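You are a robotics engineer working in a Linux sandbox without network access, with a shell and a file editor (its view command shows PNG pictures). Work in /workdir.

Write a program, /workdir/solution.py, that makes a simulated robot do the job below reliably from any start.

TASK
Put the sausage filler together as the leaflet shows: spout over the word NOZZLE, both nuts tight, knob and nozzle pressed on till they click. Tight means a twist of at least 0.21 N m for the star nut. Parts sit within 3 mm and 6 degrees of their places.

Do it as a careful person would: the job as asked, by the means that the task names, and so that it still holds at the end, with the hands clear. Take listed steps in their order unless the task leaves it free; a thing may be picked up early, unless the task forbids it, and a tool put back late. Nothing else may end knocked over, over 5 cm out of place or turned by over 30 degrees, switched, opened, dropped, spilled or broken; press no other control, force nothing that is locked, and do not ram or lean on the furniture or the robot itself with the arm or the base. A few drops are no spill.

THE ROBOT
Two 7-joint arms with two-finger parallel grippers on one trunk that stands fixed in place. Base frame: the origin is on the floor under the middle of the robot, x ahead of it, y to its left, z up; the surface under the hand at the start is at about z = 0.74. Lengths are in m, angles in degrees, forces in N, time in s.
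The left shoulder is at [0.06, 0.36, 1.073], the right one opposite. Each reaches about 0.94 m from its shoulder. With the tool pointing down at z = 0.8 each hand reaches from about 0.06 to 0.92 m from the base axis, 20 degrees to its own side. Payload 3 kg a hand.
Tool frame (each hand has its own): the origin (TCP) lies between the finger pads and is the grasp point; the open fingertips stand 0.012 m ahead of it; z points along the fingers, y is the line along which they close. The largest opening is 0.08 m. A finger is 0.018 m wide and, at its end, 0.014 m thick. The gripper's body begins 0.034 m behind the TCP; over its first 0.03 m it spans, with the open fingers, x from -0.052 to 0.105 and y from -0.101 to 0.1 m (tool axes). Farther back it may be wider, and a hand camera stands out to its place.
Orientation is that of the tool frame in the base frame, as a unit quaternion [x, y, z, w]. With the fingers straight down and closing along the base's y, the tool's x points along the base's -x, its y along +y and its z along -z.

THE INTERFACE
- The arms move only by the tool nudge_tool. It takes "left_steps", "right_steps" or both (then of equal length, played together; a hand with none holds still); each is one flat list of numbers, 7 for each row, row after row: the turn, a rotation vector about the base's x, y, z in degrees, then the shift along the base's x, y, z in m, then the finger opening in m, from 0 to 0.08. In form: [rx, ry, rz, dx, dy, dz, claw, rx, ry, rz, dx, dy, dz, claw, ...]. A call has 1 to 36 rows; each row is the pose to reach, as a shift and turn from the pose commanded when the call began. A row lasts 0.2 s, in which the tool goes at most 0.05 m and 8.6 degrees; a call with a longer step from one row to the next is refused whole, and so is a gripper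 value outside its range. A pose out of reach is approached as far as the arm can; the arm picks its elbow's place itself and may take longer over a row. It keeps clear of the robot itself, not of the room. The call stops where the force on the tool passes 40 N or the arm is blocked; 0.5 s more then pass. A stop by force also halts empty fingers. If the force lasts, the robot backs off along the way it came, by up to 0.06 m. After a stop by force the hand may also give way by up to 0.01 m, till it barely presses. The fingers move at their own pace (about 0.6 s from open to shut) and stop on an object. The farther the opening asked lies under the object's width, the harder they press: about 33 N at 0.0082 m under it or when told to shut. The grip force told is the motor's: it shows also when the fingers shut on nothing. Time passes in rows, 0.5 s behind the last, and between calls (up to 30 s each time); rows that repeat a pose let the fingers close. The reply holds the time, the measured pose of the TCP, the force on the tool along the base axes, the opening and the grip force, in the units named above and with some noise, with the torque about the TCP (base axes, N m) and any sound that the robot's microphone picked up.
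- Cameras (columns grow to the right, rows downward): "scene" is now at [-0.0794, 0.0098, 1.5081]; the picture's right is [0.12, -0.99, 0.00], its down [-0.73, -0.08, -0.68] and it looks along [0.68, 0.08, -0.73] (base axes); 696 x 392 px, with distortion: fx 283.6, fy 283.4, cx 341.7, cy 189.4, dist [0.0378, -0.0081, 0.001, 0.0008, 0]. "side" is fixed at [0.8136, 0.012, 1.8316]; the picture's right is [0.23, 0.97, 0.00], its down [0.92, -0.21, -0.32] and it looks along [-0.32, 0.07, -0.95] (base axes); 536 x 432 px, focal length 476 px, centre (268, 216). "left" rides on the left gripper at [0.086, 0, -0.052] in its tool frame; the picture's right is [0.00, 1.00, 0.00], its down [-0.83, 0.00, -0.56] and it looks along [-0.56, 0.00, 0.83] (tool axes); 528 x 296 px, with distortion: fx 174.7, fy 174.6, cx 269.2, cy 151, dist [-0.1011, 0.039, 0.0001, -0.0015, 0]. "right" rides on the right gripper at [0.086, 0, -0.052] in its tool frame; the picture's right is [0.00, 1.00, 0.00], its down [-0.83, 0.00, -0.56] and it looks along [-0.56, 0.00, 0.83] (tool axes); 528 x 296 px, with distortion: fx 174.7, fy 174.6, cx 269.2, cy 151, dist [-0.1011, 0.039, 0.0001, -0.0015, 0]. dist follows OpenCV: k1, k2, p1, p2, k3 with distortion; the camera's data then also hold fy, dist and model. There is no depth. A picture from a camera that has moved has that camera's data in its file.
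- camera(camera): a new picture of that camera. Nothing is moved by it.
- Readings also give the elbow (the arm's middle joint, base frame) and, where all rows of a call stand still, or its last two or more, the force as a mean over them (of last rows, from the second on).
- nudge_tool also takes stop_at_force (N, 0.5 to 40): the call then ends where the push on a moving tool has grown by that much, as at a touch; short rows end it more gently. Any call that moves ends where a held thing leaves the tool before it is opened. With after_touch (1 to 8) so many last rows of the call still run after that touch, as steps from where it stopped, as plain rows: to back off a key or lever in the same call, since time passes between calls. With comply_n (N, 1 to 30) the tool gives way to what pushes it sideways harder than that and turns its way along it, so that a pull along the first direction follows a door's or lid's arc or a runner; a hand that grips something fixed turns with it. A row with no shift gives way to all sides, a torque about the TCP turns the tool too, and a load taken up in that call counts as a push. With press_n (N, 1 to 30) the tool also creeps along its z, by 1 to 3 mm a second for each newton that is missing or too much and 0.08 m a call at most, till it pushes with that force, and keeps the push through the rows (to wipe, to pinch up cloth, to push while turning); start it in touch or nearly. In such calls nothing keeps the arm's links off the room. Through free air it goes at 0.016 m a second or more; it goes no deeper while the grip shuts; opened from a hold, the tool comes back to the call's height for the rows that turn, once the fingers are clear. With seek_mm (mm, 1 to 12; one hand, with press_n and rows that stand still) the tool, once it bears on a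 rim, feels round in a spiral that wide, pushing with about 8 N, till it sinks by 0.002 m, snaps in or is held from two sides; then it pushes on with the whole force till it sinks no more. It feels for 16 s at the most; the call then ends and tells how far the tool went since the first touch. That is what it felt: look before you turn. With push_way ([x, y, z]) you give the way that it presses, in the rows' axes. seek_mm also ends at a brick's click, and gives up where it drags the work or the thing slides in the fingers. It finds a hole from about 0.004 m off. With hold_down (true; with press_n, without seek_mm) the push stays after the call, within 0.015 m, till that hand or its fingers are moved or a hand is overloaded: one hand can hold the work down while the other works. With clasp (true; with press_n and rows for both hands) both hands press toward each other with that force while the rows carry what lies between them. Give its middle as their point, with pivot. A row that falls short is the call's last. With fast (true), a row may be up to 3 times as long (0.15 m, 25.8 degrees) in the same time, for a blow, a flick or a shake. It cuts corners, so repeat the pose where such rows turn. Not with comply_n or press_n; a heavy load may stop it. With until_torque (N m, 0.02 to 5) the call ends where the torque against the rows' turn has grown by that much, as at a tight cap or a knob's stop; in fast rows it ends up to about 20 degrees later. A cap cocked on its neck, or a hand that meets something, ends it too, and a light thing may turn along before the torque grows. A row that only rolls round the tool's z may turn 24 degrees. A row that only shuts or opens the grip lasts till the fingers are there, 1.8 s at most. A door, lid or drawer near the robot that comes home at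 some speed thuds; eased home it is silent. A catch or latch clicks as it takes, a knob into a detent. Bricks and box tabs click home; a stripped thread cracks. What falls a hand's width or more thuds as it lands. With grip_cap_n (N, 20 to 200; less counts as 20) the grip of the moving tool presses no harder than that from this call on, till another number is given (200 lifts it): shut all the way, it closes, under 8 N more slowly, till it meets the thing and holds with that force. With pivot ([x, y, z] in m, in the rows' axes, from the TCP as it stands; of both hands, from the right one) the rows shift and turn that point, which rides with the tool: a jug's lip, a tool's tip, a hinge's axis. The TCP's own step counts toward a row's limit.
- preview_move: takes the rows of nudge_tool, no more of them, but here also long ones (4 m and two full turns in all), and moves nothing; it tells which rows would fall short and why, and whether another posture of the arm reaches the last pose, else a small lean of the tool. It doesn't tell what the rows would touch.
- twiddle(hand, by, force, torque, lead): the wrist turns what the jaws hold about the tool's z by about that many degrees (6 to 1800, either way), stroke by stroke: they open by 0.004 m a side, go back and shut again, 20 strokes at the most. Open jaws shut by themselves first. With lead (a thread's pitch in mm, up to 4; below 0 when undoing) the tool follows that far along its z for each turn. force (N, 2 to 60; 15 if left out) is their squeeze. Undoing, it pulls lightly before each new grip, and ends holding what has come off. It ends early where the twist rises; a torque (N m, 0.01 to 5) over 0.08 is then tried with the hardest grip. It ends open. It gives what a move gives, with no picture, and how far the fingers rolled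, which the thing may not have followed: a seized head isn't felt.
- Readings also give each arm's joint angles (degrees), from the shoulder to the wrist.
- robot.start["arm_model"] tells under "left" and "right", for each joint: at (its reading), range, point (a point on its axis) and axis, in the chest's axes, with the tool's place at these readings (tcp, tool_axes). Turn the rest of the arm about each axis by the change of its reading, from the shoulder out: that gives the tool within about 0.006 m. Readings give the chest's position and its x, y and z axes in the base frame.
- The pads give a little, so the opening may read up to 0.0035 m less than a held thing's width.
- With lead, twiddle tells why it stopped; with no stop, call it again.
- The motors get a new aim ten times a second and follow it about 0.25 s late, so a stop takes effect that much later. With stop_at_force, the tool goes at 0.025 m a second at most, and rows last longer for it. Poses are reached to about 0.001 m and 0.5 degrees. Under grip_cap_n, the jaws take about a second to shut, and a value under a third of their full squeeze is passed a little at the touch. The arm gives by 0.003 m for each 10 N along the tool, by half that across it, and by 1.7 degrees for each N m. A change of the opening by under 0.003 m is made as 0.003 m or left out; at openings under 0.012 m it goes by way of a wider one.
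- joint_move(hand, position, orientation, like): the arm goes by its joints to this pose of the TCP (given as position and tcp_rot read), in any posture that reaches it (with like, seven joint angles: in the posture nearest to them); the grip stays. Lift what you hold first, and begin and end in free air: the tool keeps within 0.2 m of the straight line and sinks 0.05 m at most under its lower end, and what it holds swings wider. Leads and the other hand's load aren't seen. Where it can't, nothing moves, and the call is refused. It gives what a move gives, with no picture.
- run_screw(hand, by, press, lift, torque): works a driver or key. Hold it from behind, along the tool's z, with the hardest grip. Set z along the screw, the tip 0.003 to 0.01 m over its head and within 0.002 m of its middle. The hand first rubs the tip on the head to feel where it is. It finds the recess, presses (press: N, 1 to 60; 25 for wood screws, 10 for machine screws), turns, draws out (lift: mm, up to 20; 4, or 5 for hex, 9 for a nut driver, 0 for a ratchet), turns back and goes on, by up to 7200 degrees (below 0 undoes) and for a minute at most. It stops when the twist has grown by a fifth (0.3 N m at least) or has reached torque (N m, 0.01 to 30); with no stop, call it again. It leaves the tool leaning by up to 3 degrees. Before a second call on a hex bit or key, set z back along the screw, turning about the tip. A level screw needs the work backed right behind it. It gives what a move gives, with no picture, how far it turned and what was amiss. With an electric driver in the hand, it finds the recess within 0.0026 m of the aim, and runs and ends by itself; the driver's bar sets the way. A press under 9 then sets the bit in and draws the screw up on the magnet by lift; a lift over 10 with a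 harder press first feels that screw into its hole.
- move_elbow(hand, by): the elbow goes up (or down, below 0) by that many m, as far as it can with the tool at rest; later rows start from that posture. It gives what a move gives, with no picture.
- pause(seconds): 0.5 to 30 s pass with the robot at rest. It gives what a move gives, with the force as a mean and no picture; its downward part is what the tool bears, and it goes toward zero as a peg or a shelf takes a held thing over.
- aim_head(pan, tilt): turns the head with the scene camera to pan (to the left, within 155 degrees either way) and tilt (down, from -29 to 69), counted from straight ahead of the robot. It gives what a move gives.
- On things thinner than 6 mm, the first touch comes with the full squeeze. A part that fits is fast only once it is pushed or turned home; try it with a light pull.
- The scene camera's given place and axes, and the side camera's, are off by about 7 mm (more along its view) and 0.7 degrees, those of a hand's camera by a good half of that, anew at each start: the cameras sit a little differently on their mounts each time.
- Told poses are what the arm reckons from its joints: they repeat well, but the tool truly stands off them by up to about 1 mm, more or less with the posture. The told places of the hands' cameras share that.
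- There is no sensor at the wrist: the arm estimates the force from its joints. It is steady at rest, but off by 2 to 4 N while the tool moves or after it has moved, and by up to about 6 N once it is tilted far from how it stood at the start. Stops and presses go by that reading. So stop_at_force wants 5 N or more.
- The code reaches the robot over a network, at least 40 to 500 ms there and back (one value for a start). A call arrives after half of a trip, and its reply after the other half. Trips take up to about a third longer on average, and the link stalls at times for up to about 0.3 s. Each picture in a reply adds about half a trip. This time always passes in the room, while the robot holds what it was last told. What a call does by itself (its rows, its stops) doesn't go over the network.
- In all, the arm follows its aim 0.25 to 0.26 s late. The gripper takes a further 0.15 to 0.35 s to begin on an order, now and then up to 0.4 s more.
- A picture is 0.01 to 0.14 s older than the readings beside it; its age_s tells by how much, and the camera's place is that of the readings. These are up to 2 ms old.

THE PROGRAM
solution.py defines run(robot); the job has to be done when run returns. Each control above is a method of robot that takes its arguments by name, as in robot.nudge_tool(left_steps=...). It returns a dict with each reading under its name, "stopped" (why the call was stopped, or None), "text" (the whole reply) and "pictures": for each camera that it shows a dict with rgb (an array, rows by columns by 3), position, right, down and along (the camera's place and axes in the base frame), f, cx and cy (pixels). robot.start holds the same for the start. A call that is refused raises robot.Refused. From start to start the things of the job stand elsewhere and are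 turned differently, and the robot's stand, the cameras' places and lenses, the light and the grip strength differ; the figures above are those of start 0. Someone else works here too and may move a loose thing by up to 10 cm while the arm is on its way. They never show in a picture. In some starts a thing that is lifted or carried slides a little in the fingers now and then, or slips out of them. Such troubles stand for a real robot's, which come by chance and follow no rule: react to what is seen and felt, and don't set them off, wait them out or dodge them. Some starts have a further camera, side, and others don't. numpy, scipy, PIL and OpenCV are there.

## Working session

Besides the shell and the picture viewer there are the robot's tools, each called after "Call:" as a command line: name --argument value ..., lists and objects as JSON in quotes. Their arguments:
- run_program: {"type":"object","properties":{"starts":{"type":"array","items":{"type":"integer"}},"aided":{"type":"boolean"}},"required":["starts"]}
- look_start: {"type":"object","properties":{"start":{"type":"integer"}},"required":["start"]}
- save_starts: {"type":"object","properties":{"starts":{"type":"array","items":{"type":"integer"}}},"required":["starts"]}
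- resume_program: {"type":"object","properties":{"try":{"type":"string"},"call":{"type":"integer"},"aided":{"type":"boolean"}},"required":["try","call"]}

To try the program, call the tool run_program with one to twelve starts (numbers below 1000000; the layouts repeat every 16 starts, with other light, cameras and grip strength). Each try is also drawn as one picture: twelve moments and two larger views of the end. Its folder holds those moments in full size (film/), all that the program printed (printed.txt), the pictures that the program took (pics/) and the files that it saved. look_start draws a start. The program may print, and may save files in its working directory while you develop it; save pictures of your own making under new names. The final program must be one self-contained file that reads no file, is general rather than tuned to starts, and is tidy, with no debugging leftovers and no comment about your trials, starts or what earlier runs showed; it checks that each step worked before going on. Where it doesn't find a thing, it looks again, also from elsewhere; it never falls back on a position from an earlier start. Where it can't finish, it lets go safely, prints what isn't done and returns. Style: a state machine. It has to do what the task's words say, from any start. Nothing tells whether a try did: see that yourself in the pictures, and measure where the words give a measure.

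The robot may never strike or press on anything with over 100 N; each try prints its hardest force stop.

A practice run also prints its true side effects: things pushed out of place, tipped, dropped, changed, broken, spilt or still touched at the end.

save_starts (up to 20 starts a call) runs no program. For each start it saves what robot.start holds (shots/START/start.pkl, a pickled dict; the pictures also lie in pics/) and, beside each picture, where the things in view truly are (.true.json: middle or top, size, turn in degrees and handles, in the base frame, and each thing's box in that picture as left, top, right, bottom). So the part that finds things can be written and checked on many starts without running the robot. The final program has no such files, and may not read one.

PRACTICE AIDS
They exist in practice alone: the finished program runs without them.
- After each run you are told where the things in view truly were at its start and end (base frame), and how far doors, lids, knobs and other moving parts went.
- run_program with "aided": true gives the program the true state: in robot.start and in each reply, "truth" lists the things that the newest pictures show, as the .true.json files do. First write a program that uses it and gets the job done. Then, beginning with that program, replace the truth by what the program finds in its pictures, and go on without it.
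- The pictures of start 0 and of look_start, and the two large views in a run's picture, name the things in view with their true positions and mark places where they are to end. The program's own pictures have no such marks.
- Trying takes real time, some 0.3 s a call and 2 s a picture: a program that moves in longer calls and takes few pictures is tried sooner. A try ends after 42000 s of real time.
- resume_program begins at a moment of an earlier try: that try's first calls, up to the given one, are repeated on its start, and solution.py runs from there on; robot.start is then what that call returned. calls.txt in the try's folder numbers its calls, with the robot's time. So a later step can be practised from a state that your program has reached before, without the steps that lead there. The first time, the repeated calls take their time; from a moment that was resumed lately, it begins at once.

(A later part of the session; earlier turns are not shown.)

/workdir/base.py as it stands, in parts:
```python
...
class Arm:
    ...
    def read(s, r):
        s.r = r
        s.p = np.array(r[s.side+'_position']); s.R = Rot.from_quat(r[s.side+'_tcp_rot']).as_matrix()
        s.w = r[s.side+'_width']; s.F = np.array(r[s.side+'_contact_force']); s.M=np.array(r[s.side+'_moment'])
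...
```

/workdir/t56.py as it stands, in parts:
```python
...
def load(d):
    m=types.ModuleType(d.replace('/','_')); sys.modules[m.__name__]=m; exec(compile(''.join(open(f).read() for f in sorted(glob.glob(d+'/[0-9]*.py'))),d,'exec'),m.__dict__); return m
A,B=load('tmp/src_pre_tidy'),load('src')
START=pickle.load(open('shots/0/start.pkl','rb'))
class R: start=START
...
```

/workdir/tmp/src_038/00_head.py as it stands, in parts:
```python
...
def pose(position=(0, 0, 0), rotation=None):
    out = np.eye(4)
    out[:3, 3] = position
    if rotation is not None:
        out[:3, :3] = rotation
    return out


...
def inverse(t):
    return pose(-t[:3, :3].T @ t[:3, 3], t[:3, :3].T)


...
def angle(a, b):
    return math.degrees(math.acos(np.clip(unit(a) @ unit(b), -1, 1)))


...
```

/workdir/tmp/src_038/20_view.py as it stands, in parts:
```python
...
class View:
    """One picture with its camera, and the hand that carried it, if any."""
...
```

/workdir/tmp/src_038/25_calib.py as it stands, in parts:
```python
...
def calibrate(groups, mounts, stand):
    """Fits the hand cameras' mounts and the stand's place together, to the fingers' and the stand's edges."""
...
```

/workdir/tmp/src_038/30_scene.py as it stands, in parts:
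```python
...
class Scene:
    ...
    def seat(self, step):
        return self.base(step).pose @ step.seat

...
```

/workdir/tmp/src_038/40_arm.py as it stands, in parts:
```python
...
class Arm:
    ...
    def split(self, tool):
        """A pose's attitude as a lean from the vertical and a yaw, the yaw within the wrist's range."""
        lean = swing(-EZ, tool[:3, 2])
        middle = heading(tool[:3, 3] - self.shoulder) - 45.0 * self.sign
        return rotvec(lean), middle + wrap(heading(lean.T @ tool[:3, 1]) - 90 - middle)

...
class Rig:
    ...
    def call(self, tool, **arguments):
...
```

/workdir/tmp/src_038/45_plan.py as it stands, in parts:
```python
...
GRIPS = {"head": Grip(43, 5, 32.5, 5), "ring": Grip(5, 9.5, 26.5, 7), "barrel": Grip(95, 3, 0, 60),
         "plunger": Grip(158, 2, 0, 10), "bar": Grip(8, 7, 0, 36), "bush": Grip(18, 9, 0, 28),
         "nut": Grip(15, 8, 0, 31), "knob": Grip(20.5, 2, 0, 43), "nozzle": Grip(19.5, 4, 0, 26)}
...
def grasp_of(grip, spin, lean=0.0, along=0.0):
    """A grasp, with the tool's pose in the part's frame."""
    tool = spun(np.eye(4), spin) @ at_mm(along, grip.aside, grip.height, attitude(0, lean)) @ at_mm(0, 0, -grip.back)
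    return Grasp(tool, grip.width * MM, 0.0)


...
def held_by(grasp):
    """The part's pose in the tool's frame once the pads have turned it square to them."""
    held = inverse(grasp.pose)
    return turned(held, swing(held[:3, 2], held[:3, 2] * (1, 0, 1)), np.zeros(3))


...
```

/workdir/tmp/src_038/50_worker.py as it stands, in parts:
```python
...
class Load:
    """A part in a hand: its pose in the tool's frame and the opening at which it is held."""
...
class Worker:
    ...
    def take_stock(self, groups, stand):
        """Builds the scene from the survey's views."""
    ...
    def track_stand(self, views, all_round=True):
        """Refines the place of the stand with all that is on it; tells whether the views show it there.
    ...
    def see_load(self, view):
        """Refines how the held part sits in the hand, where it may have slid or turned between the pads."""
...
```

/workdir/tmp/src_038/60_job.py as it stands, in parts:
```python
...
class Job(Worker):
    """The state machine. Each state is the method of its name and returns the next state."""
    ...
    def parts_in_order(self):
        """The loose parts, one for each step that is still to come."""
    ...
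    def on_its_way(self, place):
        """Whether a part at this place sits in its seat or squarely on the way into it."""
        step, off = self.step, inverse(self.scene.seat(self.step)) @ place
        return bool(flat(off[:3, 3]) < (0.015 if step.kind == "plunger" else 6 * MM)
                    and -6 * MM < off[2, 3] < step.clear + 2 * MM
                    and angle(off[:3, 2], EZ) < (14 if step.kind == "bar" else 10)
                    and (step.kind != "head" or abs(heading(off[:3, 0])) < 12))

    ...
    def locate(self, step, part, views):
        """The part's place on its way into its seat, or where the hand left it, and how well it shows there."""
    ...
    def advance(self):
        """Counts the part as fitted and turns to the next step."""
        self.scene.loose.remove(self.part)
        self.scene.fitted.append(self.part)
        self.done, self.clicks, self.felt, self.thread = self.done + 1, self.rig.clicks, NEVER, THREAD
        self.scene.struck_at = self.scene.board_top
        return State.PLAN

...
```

Call:
run_program --starts '[64,65,66,67,68,69,70,71,72,73,74,75]'

```text
start 64: the program ran to its end; ended at 1446 s after 675 calls; force stops 0; side effects: none; picture: runs/038_start64/film.png
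truly, at the start (base frame, m): outlet head middle [0.599, 0.25, 0.775], turned -90.0 degrees; sealing ring middle [0.445, 0.25, 0.762], turned -90.0 degrees; filler barrel middle [0.562, 0.452, 0.804], turned 8.0 degrees; plunger middle [0.673, 0.441, 0.835], turned -85.0 degrees; cross bar middle [0.62, -0.25, 0.772], turned -90.0 degrees; guide bush middle [0.455, 0.078, 0.762], turned 57.0 degrees; star nut middle [0.598, -0.121, 0.763], turned -30.0 degrees; star nut middle [0.471, -0.075, 0.763], turned -2.0 degrees; plunger knob middle [0.614, -0.391, 0.767], turned 55.0 degrees; filling nozzle middle [0.445, -0.245, 0.763], turned -27.0 degrees; filler stand middle [0.595, 0.03, 0.846], turned -90.0 degrees; grey chopping board middle [0.535, 0.03, 0.753], turned -90.0 degrees; leaflet middle [0.839, -0.002, 0.873], turned -87.0 degrees
truly, at the end (base frame, m): outlet head middle [0.591, 0.03, 0.791], turned -90.0 degrees; sealing ring middle [0.603, 0.03, 0.804], turned -146.0 degrees; filler barrel middle [0.603, 0.03, 0.859], turned -38.0 degrees; plunger middle [0.603, 0.03, 0.89], turned -132.0 degrees; cross bar middle [0.602, 0.03, 0.918], turned -90.0 degrees; guide bush middle [0.602, 0.03, 0.924], turned 60.0 degrees; star nut middle [0.601, -0.026, 0.935], turned -100.0 degrees; star nut middle [0.601, 0.086, 0.935], turned -11.0 degrees; plunger knob middle [0.602, 0.03, 0.975], turned 102.0 degrees; filling nozzle middle [0.52, 0.03, 0.785], turned -90.0 degrees; pepper pot middle [0.505, -0.655, 0.773], turned -90.0 degrees; salt pot middle [0.505, -0.735, 0.773], turned -90.0 degrees; red checked napkin middle [0.697, -0.774, 0.76], its own corners [[0.751, -0.705, 0.741], [0.799, -0.79, 0.741], [0.578, -0.865, 0.746], [0.56, -0.789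, 0.741]], 27% lying open
The sausage filler is put together.

start 65: the program ran to its end; ended at 1923 s after 1373 calls; force stops 2, the hardest at 49 N; side effects: none; picture: runs/038_start65/film.png
truly, at the start (base frame, m): outlet head middle [0.649, 0.25, 0.775], turned -90.0 degrees; sealing ring middle [0.495, 0.25, 0.762], turned -90.0 degrees; filler barrel middle [0.463, 0.087, 0.804], turned 97.0 degrees; plunger middle [0.484, 0.322, 0.835], turned -4.0 degrees; cross bar middle [0.67, -0.25, 0.772], turned -90.0 degrees; guide bush middle [0.719, -0.117, 0.762], turned -142.0 degrees; star nut middle [0.736, -0.216, 0.763], turned -168.0 degrees; star nut middle [0.532, -0.02, 0.763], turned -106.0 degrees; plunger knob middle [0.513, -0.377, 0.767], turned 0.0 degrees; filling nozzle middle [0.521, -0.114, 0.763], turned -34.0 degrees; filler stand middle [0.645, 0.03, 0.846], turned -90.0 degrees; grey chopping board middle [0.585, 0.03, 0.753], turned -90.0 degrees; leaflet middle [0.904, 0.034, 0.873], turned -95.0 degrees
truly, at the end (base frame, m): outlet head middle [0.62, 0.041, 0.797], turned -125.0 degrees; sealing ring middle [0.623, 0.056, 0.804], turned -138.0 degrees; filler barrel middle [0.539, 0.176, 0.781], turned 44.0 degrees; plunger middle [0.515, 0.199, 0.776], turned -153.0 degrees; cross bar middle [0.67, -0.25, 0.772], turned -90.0 degrees; guide bush middle [0.719, -0.117, 0.762], turned -142.0 degrees; star nut middle [0.736, -0.216, 0.763], turned -168.0 degrees; star nut middle [0.532, -0.02, 0.763], turned -106.0 degrees; plunger knob middle [0.513, -0.377, 0.767], turned 0.0 degrees; filling nozzle middle [0.522, -0.112, 0.762], turned 36.0 degrees; pepper pot middle [0.555, -0.655, 0.773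], turned -90.0 degrees; salt pot middle [0.555, -0.735, 0.773], turned -90.0 degrees; red checked napkin middle [0.747, -0.774, 0.76], its own corners [[0.801, -0.705, 0.741], [0.849, -0.79, 0.741], [0.628, -0.865, 0.746], [0.61, -0.789, 0.741]], 27% lying open
Setback at the plunger: the left hand met something.
Setback at the plunger: the left hand met something.
Not done: plunger, cross bar, guide bush, right star nut, left star nut, knob, nozzle.

start 66: the program ran to its end; ended at 1545 s after 729 calls; force stops 0; side effects: none; picture: runs/038_start66/film.png
truly, at the start (base frame, m): outlet head middle [0.499, 0.15, 0.775], turned -90.0 degrees; sealing ring middle [0.345, 0.15, 0.762], turned -90.0 degrees; filler barrel middle [0.438, 0.346, 0.804], turned 50.0 degrees; plunger middle [0.349, 0.297, 0.835], turned -80.0 degrees; cross bar middle [0.52, -0.35, 0.772], turned -90.0 degrees; guide bush middle [0.611, -0.383, 0.754], turned -89.0 degrees; star nut middle [0.349, -0.212, 0.763], turned 14.0 degrees; star nut middle [0.412, -0.386, 0.763], turned -6.0 degrees; plunger knob middle [0.533, -0.235, 0.767], turned 145.0 degrees; filling nozzle middle [0.438, -0.251, 0.763], turned -70.0 degrees; filler stand middle [0.495, -0.07, 0.846], turned -90.0 degrees; leaflet middle [0.737, -0.107, 0.873], turned -95.0 degrees; grey chopping board middle [0.435, -0.07, 0.753], turned -90.0 degrees
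truly, at the end (base frame, m): outlet head middle [0.487, -0.07, 0.791], turned -91.0 degrees; sealing ring middle [0.498, -0.07, 0.804], turned -119.0 degrees; filler barrel middle [0.498, -0.07, 0.859], turned 19.0 degrees; plunger middle [0.498, -0.071, 0.89], turned -111.0 degrees; cross bar middle [0.497, -0.07, 0.918], turned -91.0 degrees; guide bush middle [0.498, -0.07, 0.924], turned 118.0 degrees; star nut middle [0.498, -0.014, 0.935], turned 1.0 degrees; star nut middle [0.496, -0.126, 0.935], turned -40.0 degrees; plunger knob middle [0.498, -0.071, 0.975], turned 127.0 degrees; filling nozzle middle [0.415, -0.069, 0.785], turned 89.0 degrees; pepper pot middle [0.405, -0.755, 0.773], turned -90.0 degrees; red checked napkin middle [0.597, -0.874, 0.76], its own corners [[0.651, -0.805, 0.741], [0.699, -0.89, 0.741], [0.479, -0.965, 0.746], [0.461, -0.889, 0.741]], 27% lying open
The sausage filler is put together.

start 67: the program ran to its end; ended at 1430 s after 714 calls; force stops 0; side effects: none; picture: runs/038_start67/film.png
truly, at the start (base frame, m): outlet head middle [0.699, 0.2, 0.775], turned -90.0 degrees; sealing ring middle [0.545, 0.2, 0.762], turned -90.0 degrees; filler barrel middle [0.766, 0.36, 0.804], turned 166.0 degrees; plunger middle [0.589, 0.372, 0.835], turned 59.0 degrees; cross bar middle [0.72, -0.3, 0.772], turned -90.0 degrees; guide bush middle [0.477, -0.214, 0.762], turned 148.0 degrees; star nut middle [0.514, -0.093, 0.763], turned -75.0 degrees; star nut middle [0.516, -0.424, 0.763], turned -61.0 degrees; plunger knob middle [0.58, -0.344, 0.767], turned 126.0 degrees; filling nozzle middle [0.56, -0.033, 0.763], turned 15.0 degrees; grey chopping board middle [0.635, -0.02, 0.753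], turned -90.0 degrees; filler stand middle [0.695, -0.02, 0.846], turned -90.0 degrees
truly, at the end (base frame, m): outlet head middle [0.687, -0.019, 0.791], turned -92.0 degrees; sealing ring middle [0.697, -0.019, 0.804], turned -141.0 degrees; filler barrel middle [0.698, -0.02, 0.859], turned 134.0 degrees; plunger middle [0.698, -0.02, 0.89], turned 31.0 degrees; cross bar middle [0.697, -0.02, 0.918], turned -90.0 degrees; guide bush middle [0.698, -0.02, 0.924], turned 180.0 degrees; star nut middle [0.697, 0.036, 0.935], turned -78.0 degrees; star nut middle [0.697, -0.076, 0.935], turned -78.0 degrees; plunger knob middle [0.698, -0.02, 0.975], turned 145.0 degrees; filling nozzle middle [0.614, -0.018, 0.785], turned 88.0 degrees; pepper pot middle [0.605, -0.705, 0.773], turned -90.0 degrees; salt pot middle [0.605, -0.785, 0.773], turned -90.0 degrees; red checked napkin middle [0.797, -0.824, 0.76], its own corners [[0.851, -0.755, 0.741], [0.899, -0.84, 0.741], [0.679, -0.915, 0.746], [0.661, -0.839, 0.741]], 27% lying open
The sausage filler is put together.

start 68: the program ran to its end; ended at 1603 s after 768 calls; force stops 0; side effects: none; picture: runs/038_start68/film.png
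truly, at the start (base frame, m): outlet head middle [0.649, 0.2, 0.775], turned -90.0 degrees; sealing ring middle [0.495, 0.2, 0.762], turned -90.0 degrees; filler barrel middle [0.711, 0.298, 0.804], turned -172.0 degrees; plunger middle [0.584, 0.353, 0.835], turned -132.0 degrees; cross bar middle [0.67, -0.3, 0.772], turned -90.0 degrees; guide bush middle [0.588, -0.296, 0.762], turned -54.0 degrees; star nut middle [0.721, -0.267, 0.763], turned -8.0 degrees; star nut middle [0.572, -0.42, 0.763], turned 150.0 degrees; plunger knob middle [0.487, -0.027, 0.767], turned 4.0 degrees; filling nozzle middle [0.779, -0.064, 0.751], turned 4.0 degrees; filler stand middle [0.645, -0.02, 0.846], turned -90.0 degrees; grey chopping board middle [0.585, -0.02, 0.753], turned -90.0 degrees; leaflet middle [0.89, 0.055, 0.873], turned -89.0 degrees
truly, at the end (base frame, m): outlet head middle [0.636, -0.021, 0.791], turned -90.0 degrees; sealing ring middle [0.647, -0.022, 0.804], turned -140.0 degrees; filler barrel middle [0.646, -0.021, 0.859], turned 161.0 degrees; plunger middle [0.646, -0.022, 0.89], turned -162.0 degrees; cross bar middle [0.646, -0.021, 0.918], turned 89.0 degrees; guide bush middle [0.647, -0.021, 0.924], turned -31.0 degrees; star nut middle [0.646, 0.035, 0.935], turned 27.0 degrees; star nut middle [0.645, -0.077, 0.935], turned 29.0 degrees; plunger knob middle [0.647, -0.021, 0.975], turned 22.0 degrees; filling nozzle middle [0.564, -0.02, 0.785], turned 89.0 degrees; pepper pot middle [0.555, -0.705, 0.773], turned -90.0 degrees; salt pot middle [0.555, -0.785, 0.773], turned -90.0 degrees; red checked napkin middle [0.747, -0.824, 0.76], its own corners [[0.801, -0.755, 0.741], [0.849, -0.84, 0.741], [0.629, -0.915, 0.746], [0.611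, -0.839, 0.741]], 27% lying open
The sausage filler is put together.

start 69: the program ran to its end; ended at 1593 s after 751 calls; force stops 0; side effects: none; picture: runs/038_start69/film.png
truly, at the start (base frame, m): outlet head middle [0.549, 0.15, 0.775], turned -90.0 degrees; sealing ring middle [0.395, 0.15, 0.762], turned -90.0 degrees; filler barrel middle [0.64, 0.267, 0.804], turned -8.0 degrees; plunger middle [0.36, 0.034, 0.835], turned -33.0 degrees; cross bar middle [0.57, -0.35, 0.772], turned -90.0 degrees; guide bush middle [0.615, -0.212, 0.762], turned 28.0 degrees; star nut middle [0.327, -0.202, 0.763], turned 24.0 degrees; star nut middle [0.313, -0.307, 0.754], turned 75.0 degrees; plunger knob middle [0.477, -0.473, 0.767], turned 159.0 degrees; filling nozzle middle [0.416, -0.299, 0.762], turned 87.0 degrees; leaflet middle [0.818, -0.052, 0.873], turned -98.0 degrees; filler stand middle [0.545, -0.07, 0.846], turned -90.0 degrees; grey chopping board middle [0.485, -0.07, 0.753], turned -90.0 degrees
truly, at the end (base frame, m): outlet head middle [0.537, -0.066, 0.791], turned -90.0 degrees; sealing ring middle [0.548, -0.067, 0.804], turned -127.0 degrees; filler barrel middle [0.548, -0.066, 0.859], turned -40.0 degrees; plunger middle [0.547, -0.067, 0.89], turned -52.0 degrees; cross bar middle [0.548, -0.066, 0.918], turned -90.0 degrees; guide bush middle [0.547, -0.067, 0.924], turned -33.0 degrees; star nut middle [0.547, -0.122, 0.935], turned -34.0 degrees; star nut middle [0.548, -0.01, 0.935], turned -49.0 degrees; plunger knob middle [0.547, -0.067, 0.975], turned -156.0 degrees; filling nozzle middle [0.466, -0.066, 0.785], turned -91.0 degrees; pepper pot middle [0.455, -0.755, 0.773], turned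 -90.0 degrees; salt pot middle [0.455, -0.835, 0.773], turned -90.0 degrees; red checked napkin middle [0.647, -0.874, 0.76], its own corners [[0.701, -0.805, 0.741], [0.749, -0.89, 0.741], [0.528, -0.965, 0.746], [0.51, -0.889, 0.741]], 27% lying open
Setback at the guide bush: the bush slipped out of the fingers.
Setback at the right star nut: the fingers met something on their way to the nut.
The sausage filler is put together.

start 70: the program ran to its end; ended at 1612 s after 893 calls; force stops 0; side effects: none; picture: runs/038_start70/film.png
truly, at the start (base frame, m): outlet head middle [0.649, 0.35, 0.775], turned -90.0 degrees; sealing ring middle [0.495, 0.35, 0.762], turned -90.0 degrees; filler barrel middle [0.819, 0.455, 0.769], turned 91.0 degrees; plunger middle [0.476, 0.212, 0.835], turned -48.0 degrees; cross bar middle [0.67, -0.15, 0.772], turned -90.0 degrees; guide bush middle [0.504, -0.285, 0.762], turned 41.0 degrees; star nut middle [0.728, -0.135, 0.763], turned -46.0 degrees; star nut middle [0.592, -0.317, 0.755], turned 4.0 degrees; plunger knob middle [0.455, 0.04, 0.767], turned 148.0 degrees; filling nozzle middle [0.542, -0.07, 0.762], turned 7.0 degrees; grey chopping board middle [0.585, 0.13, 0.753], turned -90.0 degrees; filler stand middle [0.645, 0.13, 0.846], turned -90.0 degrees
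truly, at the end (base frame, m): outlet head middle [0.681, 0.13, 0.791], turned -90.0 degrees; sealing ring middle [0.692, 0.13, 0.804], turned -153.0 degrees; filler barrel middle [0.692, 0.13, 0.859], turned -34.0 degrees; plunger middle [0.691, 0.13, 0.89], turned -41.0 degrees; cross bar middle [0.691, 0.13, 0.918], turned -89.0 degrees; guide bush middle [0.691, 0.13, 0.924], turned 73.0 degrees; star nut middle [0.69, 0.186, 0.935], turned -107.0 degrees; star nut middle [0.691, 0.074, 0.935], turned -130.0 degrees; plunger knob middle [0.691, 0.13, 0.975], turned 166.0 degrees; filling nozzle middle [0.609, 0.13, 0.786], turned -74.0 degrees; pepper pot middle [0.555, -0.555, 0.773], turned -90.0 degrees; salt pot middle [0.555, -0.635, 0.773], turned -90.0 degrees; red checked napkin middle [0.747, -0.674, 0.76], its own corners [[0.801, -0.605, 0.741], [0.849, -0.69, 0.741], [0.629, -0.765, 0.746], [0.611, -0.689, 0.741]], 27% lying open
Setback at the barrel: the barrel slipped out of the fingers.
Setback at the right star nut: the fingers met something on their way to the nut.
The sausage filler is put together.

start 71: the program ran to its end; ended at 1471 s after 679 calls; force stops 0; side effects: none; picture: runs/038_start71/film.png
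truly, at the start (base frame, m): outlet head middle [0.649, 0.25, 0.775], turned -90.0 degrees; sealing ring middle [0.495, 0.25, 0.762], turned -90.0 degrees; filler barrel middle [0.74, 0.364, 0.804], turned 146.0 degrees; plunger middle [0.567, 0.374, 0.835], turned 28.0 degrees; cross bar middle [0.67, -0.25, 0.772], turned -90.0 degrees; guide bush middle [0.613, -0.335, 0.762], turned -177.0 degrees; star nut middle [0.734, -0.132, 0.763], turned 99.0 degrees; star nut middle [0.527, -0.061, 0.763], turned 113.0 degrees; plunger knob middle [0.411, -0.291, 0.758], turned 161.0 degrees; filling nozzle middle [0.554, -0.417, 0.758], turned -16.0 degrees; filler stand middle [0.645, 0.03, 0.846], turned -90.0 degrees; grey chopping board middle [0.585, 0.03, 0.753], turned -90.0 degrees
truly, at the end (base frame, m): outlet head middle [0.635, 0.03, 0.791], turned -90.0 degrees; sealing ring middle [0.646, 0.03, 0.804], turned -138.0 degrees; filler barrel middle [0.646, 0.03, 0.859], turned 135.0 degrees; plunger middle [0.647, 0.029, 0.89], turned -3.0 degrees; cross bar middle [0.646, 0.03, 0.918], turned -90.0 degrees; guide bush middle [0.647, 0.029, 0.924], turned -148.0 degrees; star nut middle [0.645, -0.026, 0.935], turned 71.0 degrees; star nut middle [0.645, 0.086, 0.935], turned 107.0 degrees; plunger knob middle [0.647, 0.029, 0.975], turned -109.0 degrees; filling nozzle middle [0.563, 0.03, 0.785], turned -89.0 degrees; pepper pot middle [0.555, -0.655, 0.773], turned -90.0 degrees; salt pot middle [0.555, -0.735, 0.773], turned -90.0 degrees; red checked napkin middle [0.747, -0.774, 0.76], its own corners [[0.801, -0.705, 0.741], [0.849, -0.79, 0.741], [0.629, -0.865, 0.746], [0.611, -0.789, 0.741]], 27% lying open
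The sausage filler is put together.

start 72: the program ran to its end; ended at 1315 s after 644 calls; force stops 0; side effects: none; picture: runs/038_start72/film.png
truly, at the start (base frame, m): outlet head middle [0.549, 0.25, 0.775], turned -90.0 degrees; sealing ring middle [0.395, 0.25, 0.762], turned -90.0 degrees; filler barrel middle [0.441, 0.136, 0.804], turned 12.0 degrees; plunger middle [0.33, 0.351, 0.835], turned 136.0 degrees; cross bar middle [0.57, -0.25, 0.772], turned -90.0 degrees; guide bush middle [0.314, 0.121, 0.751], turned -18.0 degrees; star nut middle [0.36, -0.275, 0.763], turned -35.0 degrees; star nut middle [0.502, -0.359, 0.763], turned -46.0 degrees; plunger knob middle [0.627, -0.14, 0.767], turned 164.0 degrees; filling nozzle middle [0.387, 0.03, 0.763], turned -26.0 degrees; leaflet middle [0.824, 0.043, 0.873], turned -80.0 degrees; filler stand middle [0.545, 0.03, 0.846], turned -90.0 degrees; grey chopping board middle [0.485, 0.03, 0.753], turned -90.0 degrees
truly, at the end (base frame, m): outlet head middle [0.534, 0.03, 0.791], turned -89.0 degrees; sealing ring middle [0.545, 0.03, 0.804], turned -134.0 degrees; filler barrel middle [0.545, 0.03, 0.859], turned 2.0 degrees; plunger middle [0.546, 0.03, 0.89], turned 91.0 degrees; cross bar middle [0.545, 0.03, 0.918], turned -90.0 degrees; guide bush middle [0.546, 0.03, 0.924], turned -30.0 degrees; star nut middle [0.545, 0.086, 0.935], turned -40.0 degrees; star nut middle [0.545, -0.026, 0.935], turned -65.0 degrees; plunger knob middle [0.545, 0.03, 0.975], turned 180.0 degrees; filling nozzle middle [0.462, 0.029, 0.785], turned -89.0 degrees; pepper pot middle [0.455, -0.655, 0.773], turned -90.0 degrees; red checked napkin middle [0.647, -0.774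, 0.76], its own corners [[0.701, -0.705, 0.741], [0.749, -0.79, 0.741], [0.529, -0.865, 0.746], [0.511, -0.789, 0.741]], 27% lying open; salt pot middle [0.455, -0.735, 0.773], turned -90.0 degrees
The sausage filler is put together.

start 73: the program ran to its end; ended at 1351 s after 697 calls; force stops 0; side effects: none; picture: runs/038_start73/film.png
truly, at the start (base frame, m): outlet head middle [0.549, 0.2, 0.775], turned -90.0 degrees; sealing ring middle [0.395, 0.2, 0.762], turned -90.0 degrees; filler barrel middle [0.58, 0.4, 0.804], turned -52.0 degrees; plunger middle [0.546, 0.301, 0.835], turned -127.0 degrees; cross bar middle [0.57, -0.3, 0.772], turned -90.0 degrees; guide bush middle [0.382, 0.105, 0.762], turned -173.0 degrees; star nut middle [0.441, -0.3, 0.763], turned -56.0 degrees; star nut middle [0.522, -0.427, 0.763], turned -158.0 degrees; plunger knob middle [0.352, -0.165, 0.767], turned 3.0 degrees; filling nozzle middle [0.487, -0.158, 0.763], turned -106.0 degrees; filler stand middle [0.545, -0.02, 0.846], turned -90.0 degrees; grey chopping board middle [0.485, -0.02, 0.753], turned -90.0 degrees; leaflet middle [0.799, -0.012, 0.873], turned -100.0 degrees
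truly, at the end (base frame, m): outlet head middle [0.535, -0.02, 0.791], turned -90.0 degrees; sealing ring middle [0.546, -0.019, 0.804], turned -138.0 degrees; filler barrel middle [0.546, -0.019, 0.859], turned -126.0 degrees; plunger middle [0.546, -0.019, 0.89], turned -155.0 degrees; cross bar middle [0.546, -0.02, 0.918], turned -90.0 degrees; guide bush middle [0.546, -0.02, 0.924], turned -167.0 degrees; star nut middle [0.545, 0.036, 0.935], turned -56.0 degrees; star nut middle [0.545, -0.076, 0.935], turned 172.0 degrees; plunger knob middle [0.546, -0.02, 0.975], turned -22.0 degrees; filling nozzle middle [0.463, -0.02, 0.786], turned 85.0 degrees; pepper pot middle [0.455, -0.705, 0.773], turned -90.0 degrees; red checked napkin middle [0.647, -0.824, 0.76], its own corners [[0.701, -0.755, 0.741], [0.749, -0.84, 0.741], [0.529, -0.915, 0.746], [0.511, -0.839, 0.741]], 27% lying open; salt pot middle [0.455, -0.785, 0.773], turned -90.0 degrees
Setback at the left star nut: the nut slipped out of the fingers.
The sausage filler is put together.

start 74: the program ran to its end; ended at 1370 s after 662 calls; force stops 0; side effects: none; picture: runs/038_start74/film.png
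truly, at the start (base frame, m): outlet head middle [0.499, 0.35, 0.775], turned -90.0 degrees; sealing ring middle [0.345, 0.35, 0.762], turned -90.0 degrees; filler barrel middle [0.484, 0.54, 0.804], turned -126.0 degrees; plunger middle [0.36, 0.252, 0.835], turned -35.0 degrees; cross bar middle [0.52, -0.15, 0.772], turned -90.0 degrees; guide bush middle [0.468, -0.015, 0.762], turned 122.0 degrees; star nut middle [0.358, -0.299, 0.763], turned 144.0 degrees; star nut middle [0.606, -0.21, 0.754], turned -36.0 degrees; plunger knob middle [0.367, -0.222, 0.767], turned -132.0 degrees; filling nozzle middle [0.439, -0.091, 0.762], turned -64.0 degrees; leaflet middle [0.764, 0.12, 0.873], turned -88.0 degrees; filler stand middle [0.495, 0.13, 0.846], turned -90.0 degrees; grey chopping board middle [0.435, 0.13, 0.753], turned -90.0 degrees
truly, at the end (base frame, m): outlet head middle [0.485, 0.13, 0.791], turned -90.0 degrees; sealing ring middle [0.501, 0.311, 0.769], turned -54.0 degrees; filler barrel middle [0.484, 0.54, 0.804], turned -126.0 degrees; plunger middle [0.514, 0.31, 0.835], turned -42.0 degrees; cross bar middle [0.52, -0.15, 0.772], turned -90.0 degrees; guide bush middle [0.468, -0.015, 0.762], turned 122.0 degrees; star nut middle [0.358, -0.299, 0.763], turned 144.0 degrees; star nut middle [0.606, -0.21, 0.754], turned -35.0 degrees; plunger knob middle [0.367, -0.222, 0.767], turned -132.0 degrees; filling nozzle middle [0.439, -0.091, 0.763], turned -65.0 degrees; red checked napkin middle [0.597, -0.674, 0.76], its own corners [[0.651, -0.605, 0.741], [0.699, -0.69, 0.741], [0.479, -0.765, 0.746], [0.461, -0.689, 0.741]], 27% lying open; pepper pot middle [0.405, -0.555, 0.773], turned -90.0 degrees; salt pot middle [0.405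, -0.635, 0.773], turned -90.0 degrees
Setback at the outlet head: the head slipped out of the fingers.
Setback at the sealing ring: the ring slipped out of the fingers.
Not done: sealing ring, barrel, plunger, cross bar, guide bush, right star nut, left star nut, knob, nozzle.

start 75: the program ran to its end; ended at 1795 s after 841 calls; force stops 0; side effects: none; picture: runs/038_start75/film.png
truly, at the start (base frame, m): outlet head middle [0.499, 0.25, 0.775], turned -90.0 degrees; sealing ring middle [0.345, 0.25, 0.762], turned -90.0 degrees; filler barrel middle [0.422, 0.386, 0.804], turned 117.0 degrees; plunger middle [0.317, 0.419, 0.835], turned -132.0 degrees; cross bar middle [0.52, -0.25, 0.772], turned -90.0 degrees; guide bush middle [0.262, -0.273, 0.751], turned 105.0 degrees; star nut middle [0.403, -0.314, 0.763], turned 167.0 degrees; star nut middle [0.321, -0.079, 0.763], turned -140.0 degrees; plunger knob middle [0.476, -0.373, 0.767], turned -55.0 degrees; filling nozzle middle [0.653, -0.057, 0.751], turned 176.0 degrees; leaflet middle [0.761, 0.076, 0.873], turned -87.0 degrees; filler stand middle [0.495, 0.03, 0.846], turned -90.0 degrees; grey chopping board middle [0.435, 0.03, 0.753], turned -90.0 degrees
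truly, at the end (base frame, m): outlet head middle [0.485, 0.031, 0.791], turned -89.0 degrees; sealing ring middle [0.497, 0.031, 0.804], turned -103.0 degrees; filler barrel middle [0.496, 0.031, 0.859], turned 38.0 degrees; plunger middle [0.496, 0.031, 0.89], turned 135.0 degrees; cross bar middle [0.496, 0.031, 0.918], turned -90.0 degrees; guide bush middle [0.496, 0.031, 0.924], turned 162.0 degrees; star nut middle [0.495, -0.025, 0.935], turned 154.0 degrees; star nut middle [0.496, 0.087, 0.935], turned -166.0 degrees; plunger knob middle [0.496, 0.031, 0.975], turned -23.0 degrees; filling nozzle middle [0.413, 0.031, 0.786], turned -85.0 degrees; red checked napkin middle [0.597, -0.774, 0.76], its own corners [[0.651, -0.705, 0.741], [0.699, -0.79, 0.741], [0.479, -0.865, 0.746], [0.461, -0.789, 0.741]], 27% lying open; pepper pot middle [0.405, -0.655, 0.773], turned -90.0 degrees; salt pot middle [0.405, -0.735, 0.773], turned -90.0 degrees
Setback at the barrel: the barrel slipped out of the fingers.
Setback at the plunger: the plunger slipped out of the fingers.
The sausage filler is put together.
```

```bash
cd /workdir && md5sum solution.py && cp solution.py tmp/solution_038.py
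head -3 runs/038_start65/calls.txt; grep -n -i "stop\|force" runs/038_start65/calls.txt | grep -v stop_at | head -10; ls runs/038_start65/pics | wc -l; ls runs/038_start65/pics | head -5
```

```text
634f152c8e270e092e71f2f9b35d5190  solution.py
1 3.6 s nudge_tool
2 6.3 s nudge_tool
3 7.4 s aim_head
824
000_left.json
000_left.png
000_right.json
000_right.png
000_scene.json
```

View /workdir/runs/038_start65/film.png

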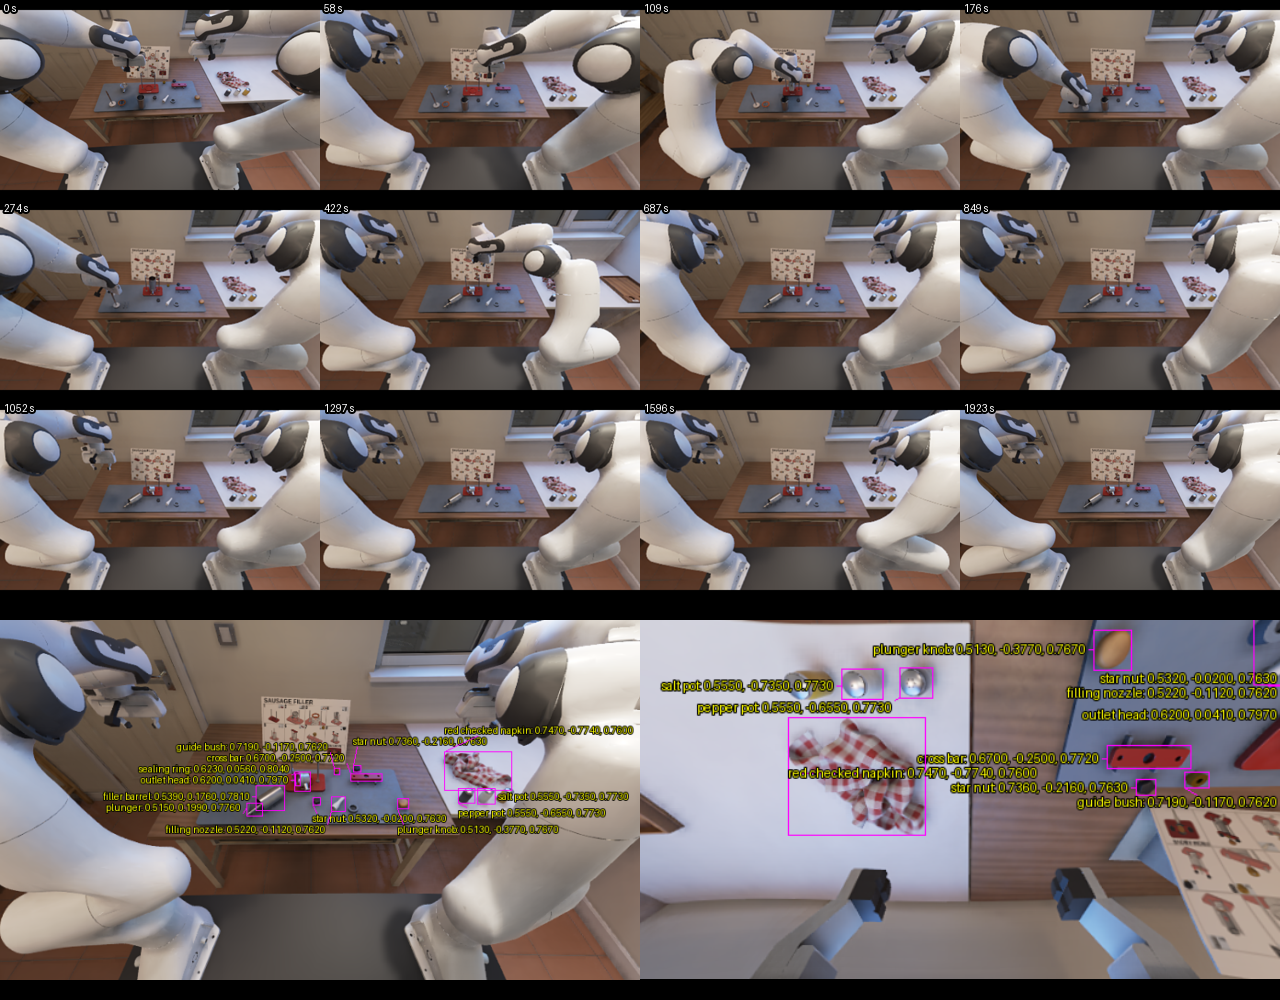

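```bash
cd /workdir && awk '$2>270 && $2<400 {printf "%s:%s:%s ", $1,$2,substr($4,1,3)}' runs/038_start65/calls.txt; echo; ls runs/038_start65/pics | grep json | sed -n '44,75p' | tr '\n' ' '; cat runs/038_start65/pics/$(ls runs/038_start65/pics | grep json | sed -n 50p)
```

```text
173:270.2:nud 174:271.2:nud 175:274.0:nud 176:275.6:nud 177:277.6:nud 178:277.7:cam 179:278.2:pre 180:283.4:nud 181:285.4:nud 182:285.5:cam 183:289.1:nud 184:290.3:nud 185:290.4:cam 186:292.0:nud 187:293.0:nud 188:293.1:cam 189:294.6:nud 190:295.6:nud 191:296.6:nud 192:297.6:nud 193:300.2:nud 194:302.8:nud 195:305.4:nud 196:308.0:nud 197:310.5:nud 198:312.1:nud 199:312.2:cam 200:314.7:nud 201:317.5:nud 202:317.6:cam 203:317.9:pre 204:321.3:nud 205:321.4:cam 206:321.6:pre 207:323.9:nud 208:324.0:cam 209:326.3:pre 210:328.7:nud 211:328.9:cam 212:330.4:nud 213:330.5:cam 214:331.9:nud 215:331.9:cam 216:333.0:nud 217:334.0:nud 218:337.1:nud 219:338.6:nud 220:340.6:nud 221:340.7:cam 222:341.4:pre 223:345.5:nud 224:347.3:nud 225:347.3:cam 226:351.2:nud 227:352.4:nud 228:353.4:nud 229:353.5:cam 230:356.1:nud 231:357.1:nud 232:357.2:cam 233:360.4:nud 234:361.4:nud 235:362.4:nud 236:363.3:nud 237:365.4:nud 238:367.0:nud 239:367.9:nud 240:370.5:nud 241:373.1:nud 242:375.8:nud 243:376.7:nud 244:376.8:cam 245:378.6:nud 246:381.2:nud 247:381.3:cam 248:381.7:pre 249:384.9:nud 250:384.9:cam 251:385.1:pre 252:387.5:nud 253:387.6:cam 254:389.4:pre 255:393.4:nud 256:393.6:pre 257:397.7:nud 258:397.8:cam 259:397.9:pre 
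1041_left.json 1044_left.json 1047_left.json 1050_left.json 1053_left.json 1058_right.json 1061_right.json 1064_right.json 1067_right.json 1070_right.json 1073_right.json 1076_right.json 1079_right.json 1082_right.json 1088_right.json 1093_left.json 1096_left.json 1099_left.json 1102_left.json 1105_left.json 1108_left.json 1111_left.json 1114_left.json 1117_left.json 1120_left.json 1123_left.json 1126_left.json 1131_right.json 1134_right.json 1137_right.json 1140_right.json 1144_right.json {"position": [0.5894, -0.253, 1.116], "right": [0.7071, 0.7072, -0.0036], "down": [0.6685, -0.6667, 0.3294], "along": [0.2306, -0.2353, -0.9441], "f": 174.7, "cx": 269.2, "cy": 151.0, "fy": 174.6, "dist": [-0.1011, 0.039, 0.0001, -0.0015, 0], "model": "radial", "age_s": 0.032}
```

```bash
cd /workdir && cat > pm.py <<'E'
# pm.py run_dir out cols width call... : montage of a run's own pictures
import sys,glob,json,cv2,numpy as np
d,cols,w=sys.argv[1],int(sys.argv[2]),int(sys.argv[3]); ims=[]
for n in sys.argv[4:]:
    f=glob.glob(f'runs/{d}/pics/{int(n):03d}_*.png')[0]; im=cv2.imread(f); j=json.load(open(f[:-3]+'json'))
    im=cv2.resize(im,(w,round(w*296/528)),interpolation=cv2.INTER_CUBIC); cv2.putText(im,f"{n} {np.round(j['position'],3)}",(3,12),0,.42,(0,255,255),1); ims.append(im)
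while len(ims)%cols: ims.append(ims[0]*0)
cv2.imwrite('tmp/pm.png',np.vstack([np.hstack(ims[i:i+cols]) for i in range(0,len(ims),cols)]))
E
python3 pm.py 038_start65 3 440 188 199 202 205 208 211 215 221 225
```

```text
Traceback (most recent call last):
  File "/workdir/pm.py", line 5, in <module>
    f=glob.glob(f'runs/{d}/pics/{int(n):03d}_*.png')[0]; im=cv2.imread(f); j=json.load(open(f[:-3]+'json'))
      ~~~~~~~~~~~~~~~~~~~~~~~~~~~~~~~~~~~~~~~~~~~~~~^^^
IndexError: list index out of range
```

View /workdir/tmp/pm.png

```text
The path /workdir/tmp/pm.png does not exist. Please provide a valid path.
```

```bash
cd /workdir && ls runs/038_start65/pics | grep png | sort -n | awk -F_ '$1>170 && $1<270' | tr '\n' ' '; echo; ls runs/038_start65/pics | grep png | sort -n | head -20 | tr '\n' ' '; grep -n cam runs/038_start65/calls.txt | head -8
```

```text
171_left.png 175_left.png 178_left.png 185_left.png 188_left.png 191_left.png 195_left.png 198_left.png 200_left.png 202_left.png 209_left.png 213_left.png 217_left.png 220_left.png 232_left.png 235_left.png 238_left.png 242_left.png 245_left.png 247_left.png 249_left.png 256_left.png 260_left.png 264_left.png 268_left.png 
000_left.png 000_right.png 000_scene.png 000_side.png 005_scene.png 007_left.png 009_left.png 012_left.png 014_left.png 016_left.png 019_left.png 023_right.png 025_right.png 028_right.png 030_right.png 032_right.png 035_right.png 039_right.png 043_right.png 047_right.png 4:4 7.5 s camera
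6:6 10.0 s camera
8:8 12.3 s camera
10:10 16.8 s camera
12:12 19.1 s camera
14:14 21.7 s camera
16:16 23.6 s camera
19:19 29.7 s camera
```

```bash
cd /workdir && python3 - <<'E'
s=open('pm.py').read()
s=s.replace("for n in sys.argv[4:]:\n    f=glob.glob(f'runs/{d}/pics/{int(n):03d}_*.png')[0];","""P=sorted((f for f in glob.glob(f'runs/{d}/pics/*.png') if '/000_' not in f),key=lambda f:int(f.split('/')[-1].split('_')[0]))
C=[l.split()[0] for l in open(f'runs/{d}/calls.txt') if 'camera' in l]
for n in sys.argv[4:]:
    f=P[C.index(n)];""")
open('pm.py','w').write(s)
E
python3 pm.py 038_start65 3 440 188 199 202 205 208 211 215 221 225
```

```text
(no output)
```

View /workdir/tmp/pm.png

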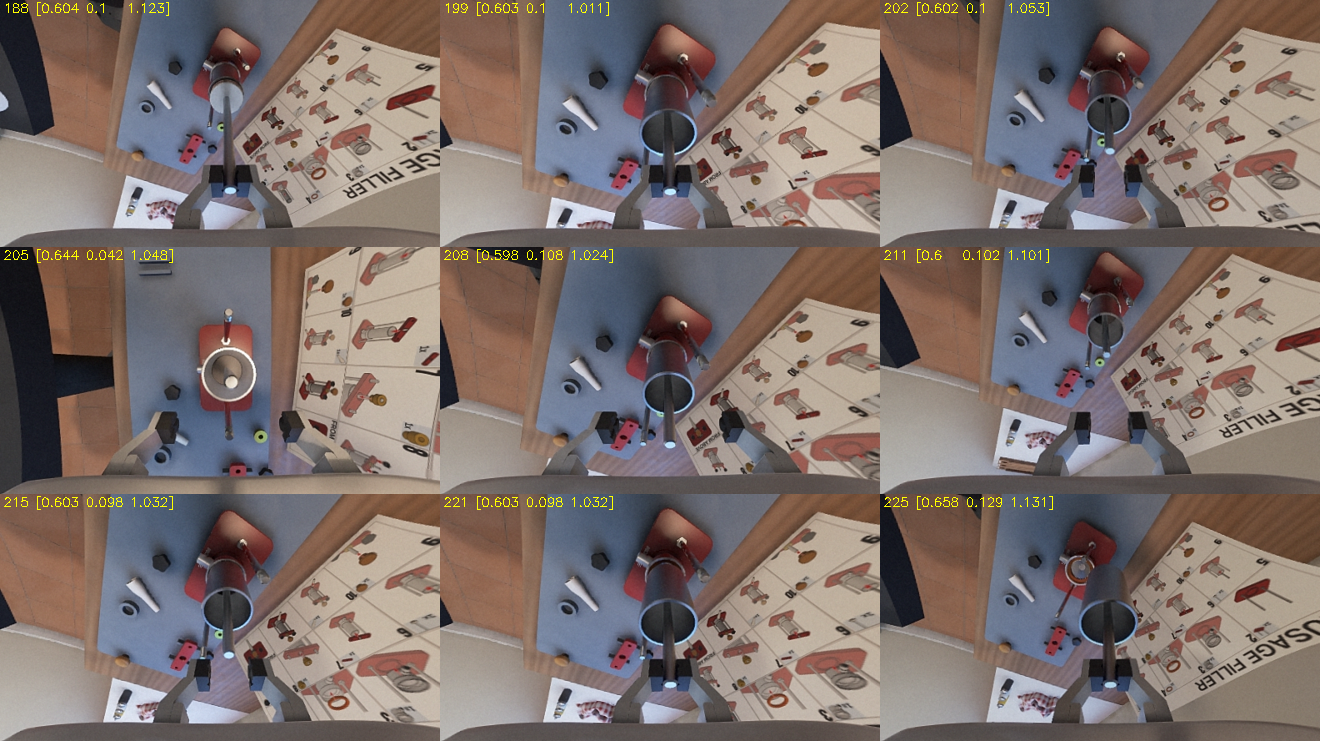

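```bash
cd /workdir && export OMP_NUM_THREADS=1 && cat > rb.py <<'E'
# rebuild a job's scene from a run folder without log.pkl
import glob,json,pickle,types,sys,cv2,numpy as np
def load(d='src'):
    m=types.ModuleType('M'+d.replace('/','_')); sys.modules[m.__name__]=m; exec(compile(''.join(open(f).read() for f in sorted(glob.glob(d+'/[0-9]*.py'))),d,'exec'),m.__dict__); return m
START=pickle.load(open('shots/0/start.pkl','rb'))
class R: start=START
class Run:
    def __init__(s,d,M):
        s.M=M; s.P=sorted((f for f in glob.glob(f'runs/{d}/pics/*.png') if '/000_' not in f),key=lambda f:int(f.split('/')[-1].split('_')[0]))
        s.C=[int(l.split()[0]) for l in open(f'runs/{d}/calls.txt') if 'camera' in l]
        s.j=j=M.Job(R()); V=[c for c,f in zip(s.C,s.P) if 'scene' not in f][:12]
        groups=[[s.view(c,v[4]) for c,v in zip(V[k:k+6],M.SURVEY_VIEWS)] for k in (0,6)]
        j.scene=j.take_stock(groups,j.calibrate(groups))
    def view(s,c,opening):
        f=s.P[s.C.index(c)]; p=json.load(open(f[:-3]+'json')); p['rgb']=cv2.imread(f)[...,::-1].copy()
        arm=s.j.arms['right' in f.split('/')[-1]]
        return s.M.View(p,arm.mount,opening,arm.grey)
    def fit(s,n):
        j=s.j
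        for _ in range(n):
            j.part=j.parts_in_order()[0]; j.part.pose=j.scene.seat(j.step); j.advance()
E
cat > t57.py <<'E'
from rb import *
M=load('tmp/src_038'); r=Run('038_start65',M); j=r.j; r.fit(3)
np.set_printoptions(precision=3,suppress=True)
def show(p):
    o=M.inverse(j.scene.seat(j.step))@p; return f'{o[:3,3]*1e3} tilt {M.angle(o[:3,2],M.EZ):.1f}'
part=j.part=j.parts_in_order()[0]
v=r.view(199,.01); j.track_stand([v]); print(j.scene.stand.pose[:3,3],'tool',v.tool[:3,3])
held=M.held_by(M.grasp_of(M.GRIPS['plunger'],0)); part.held=True
j.load=M.Load(j.arms[0],part,held)
for c in (178,182,185,188,199):
    v=r.view(c,.01); sc=j.see_load(v); print(c,round(sc,2),round(j.load.best,2),j.load.held[:3,3]*1e3,j.load.held[:3,2],show(part.pose),j.on_its_way(part.pose))
part.held=False; j.load=None
views=[r.view(202,.0233),r.view(205,.08),r.view(208,.08)]
print(j.track_stand(views))
for p in (part.pose,j.scene.seat(j.step)):
    part.pose=p; place,score=j.locate(j.step,part,views); print(show(place),score,j.on_its_way(place))
E
python3 t57.py
```

```text
[0.645 0.027 0.752] tool [0.647 0.025 0.96 ]
178 0.66 0.66 [  0.696  -0.253 160.235] [-0.006  0.002 -1.   ] [-152.298  294.918  -36.53 ] tilt 0.4 False
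182 0.66 0.66 [  0.28   -0.329 160.568] [-0.004  0.005 -1.   ] [-58.31    0.158 113.415] tilt 0.8 False
185 0.61 0.66 [  0.301  -0.482 160.951] [-0.005  0.008 -1.   ] [  1.222  -2.454 108.236] tilt 0.7 False
188 0.63 0.66 [  0.22   -0.539 161.253] [-0.007  0.008 -1.   ] [  1.978  -1.495 102.799] tilt 0.4 True
199 0.58 0.66 [-15.7     0.831 160.598] [ 0.075 -0.001 -0.997] [ 11.644 -17.025  -7.464] tilt 5.1 False
True
[ 12.682 -15.959  -8.342] tilt 4.7 0.4684919733517652 False
[ 0.978 -0.605 -0.819] tilt 0.6 0.34240881159419134 True
```

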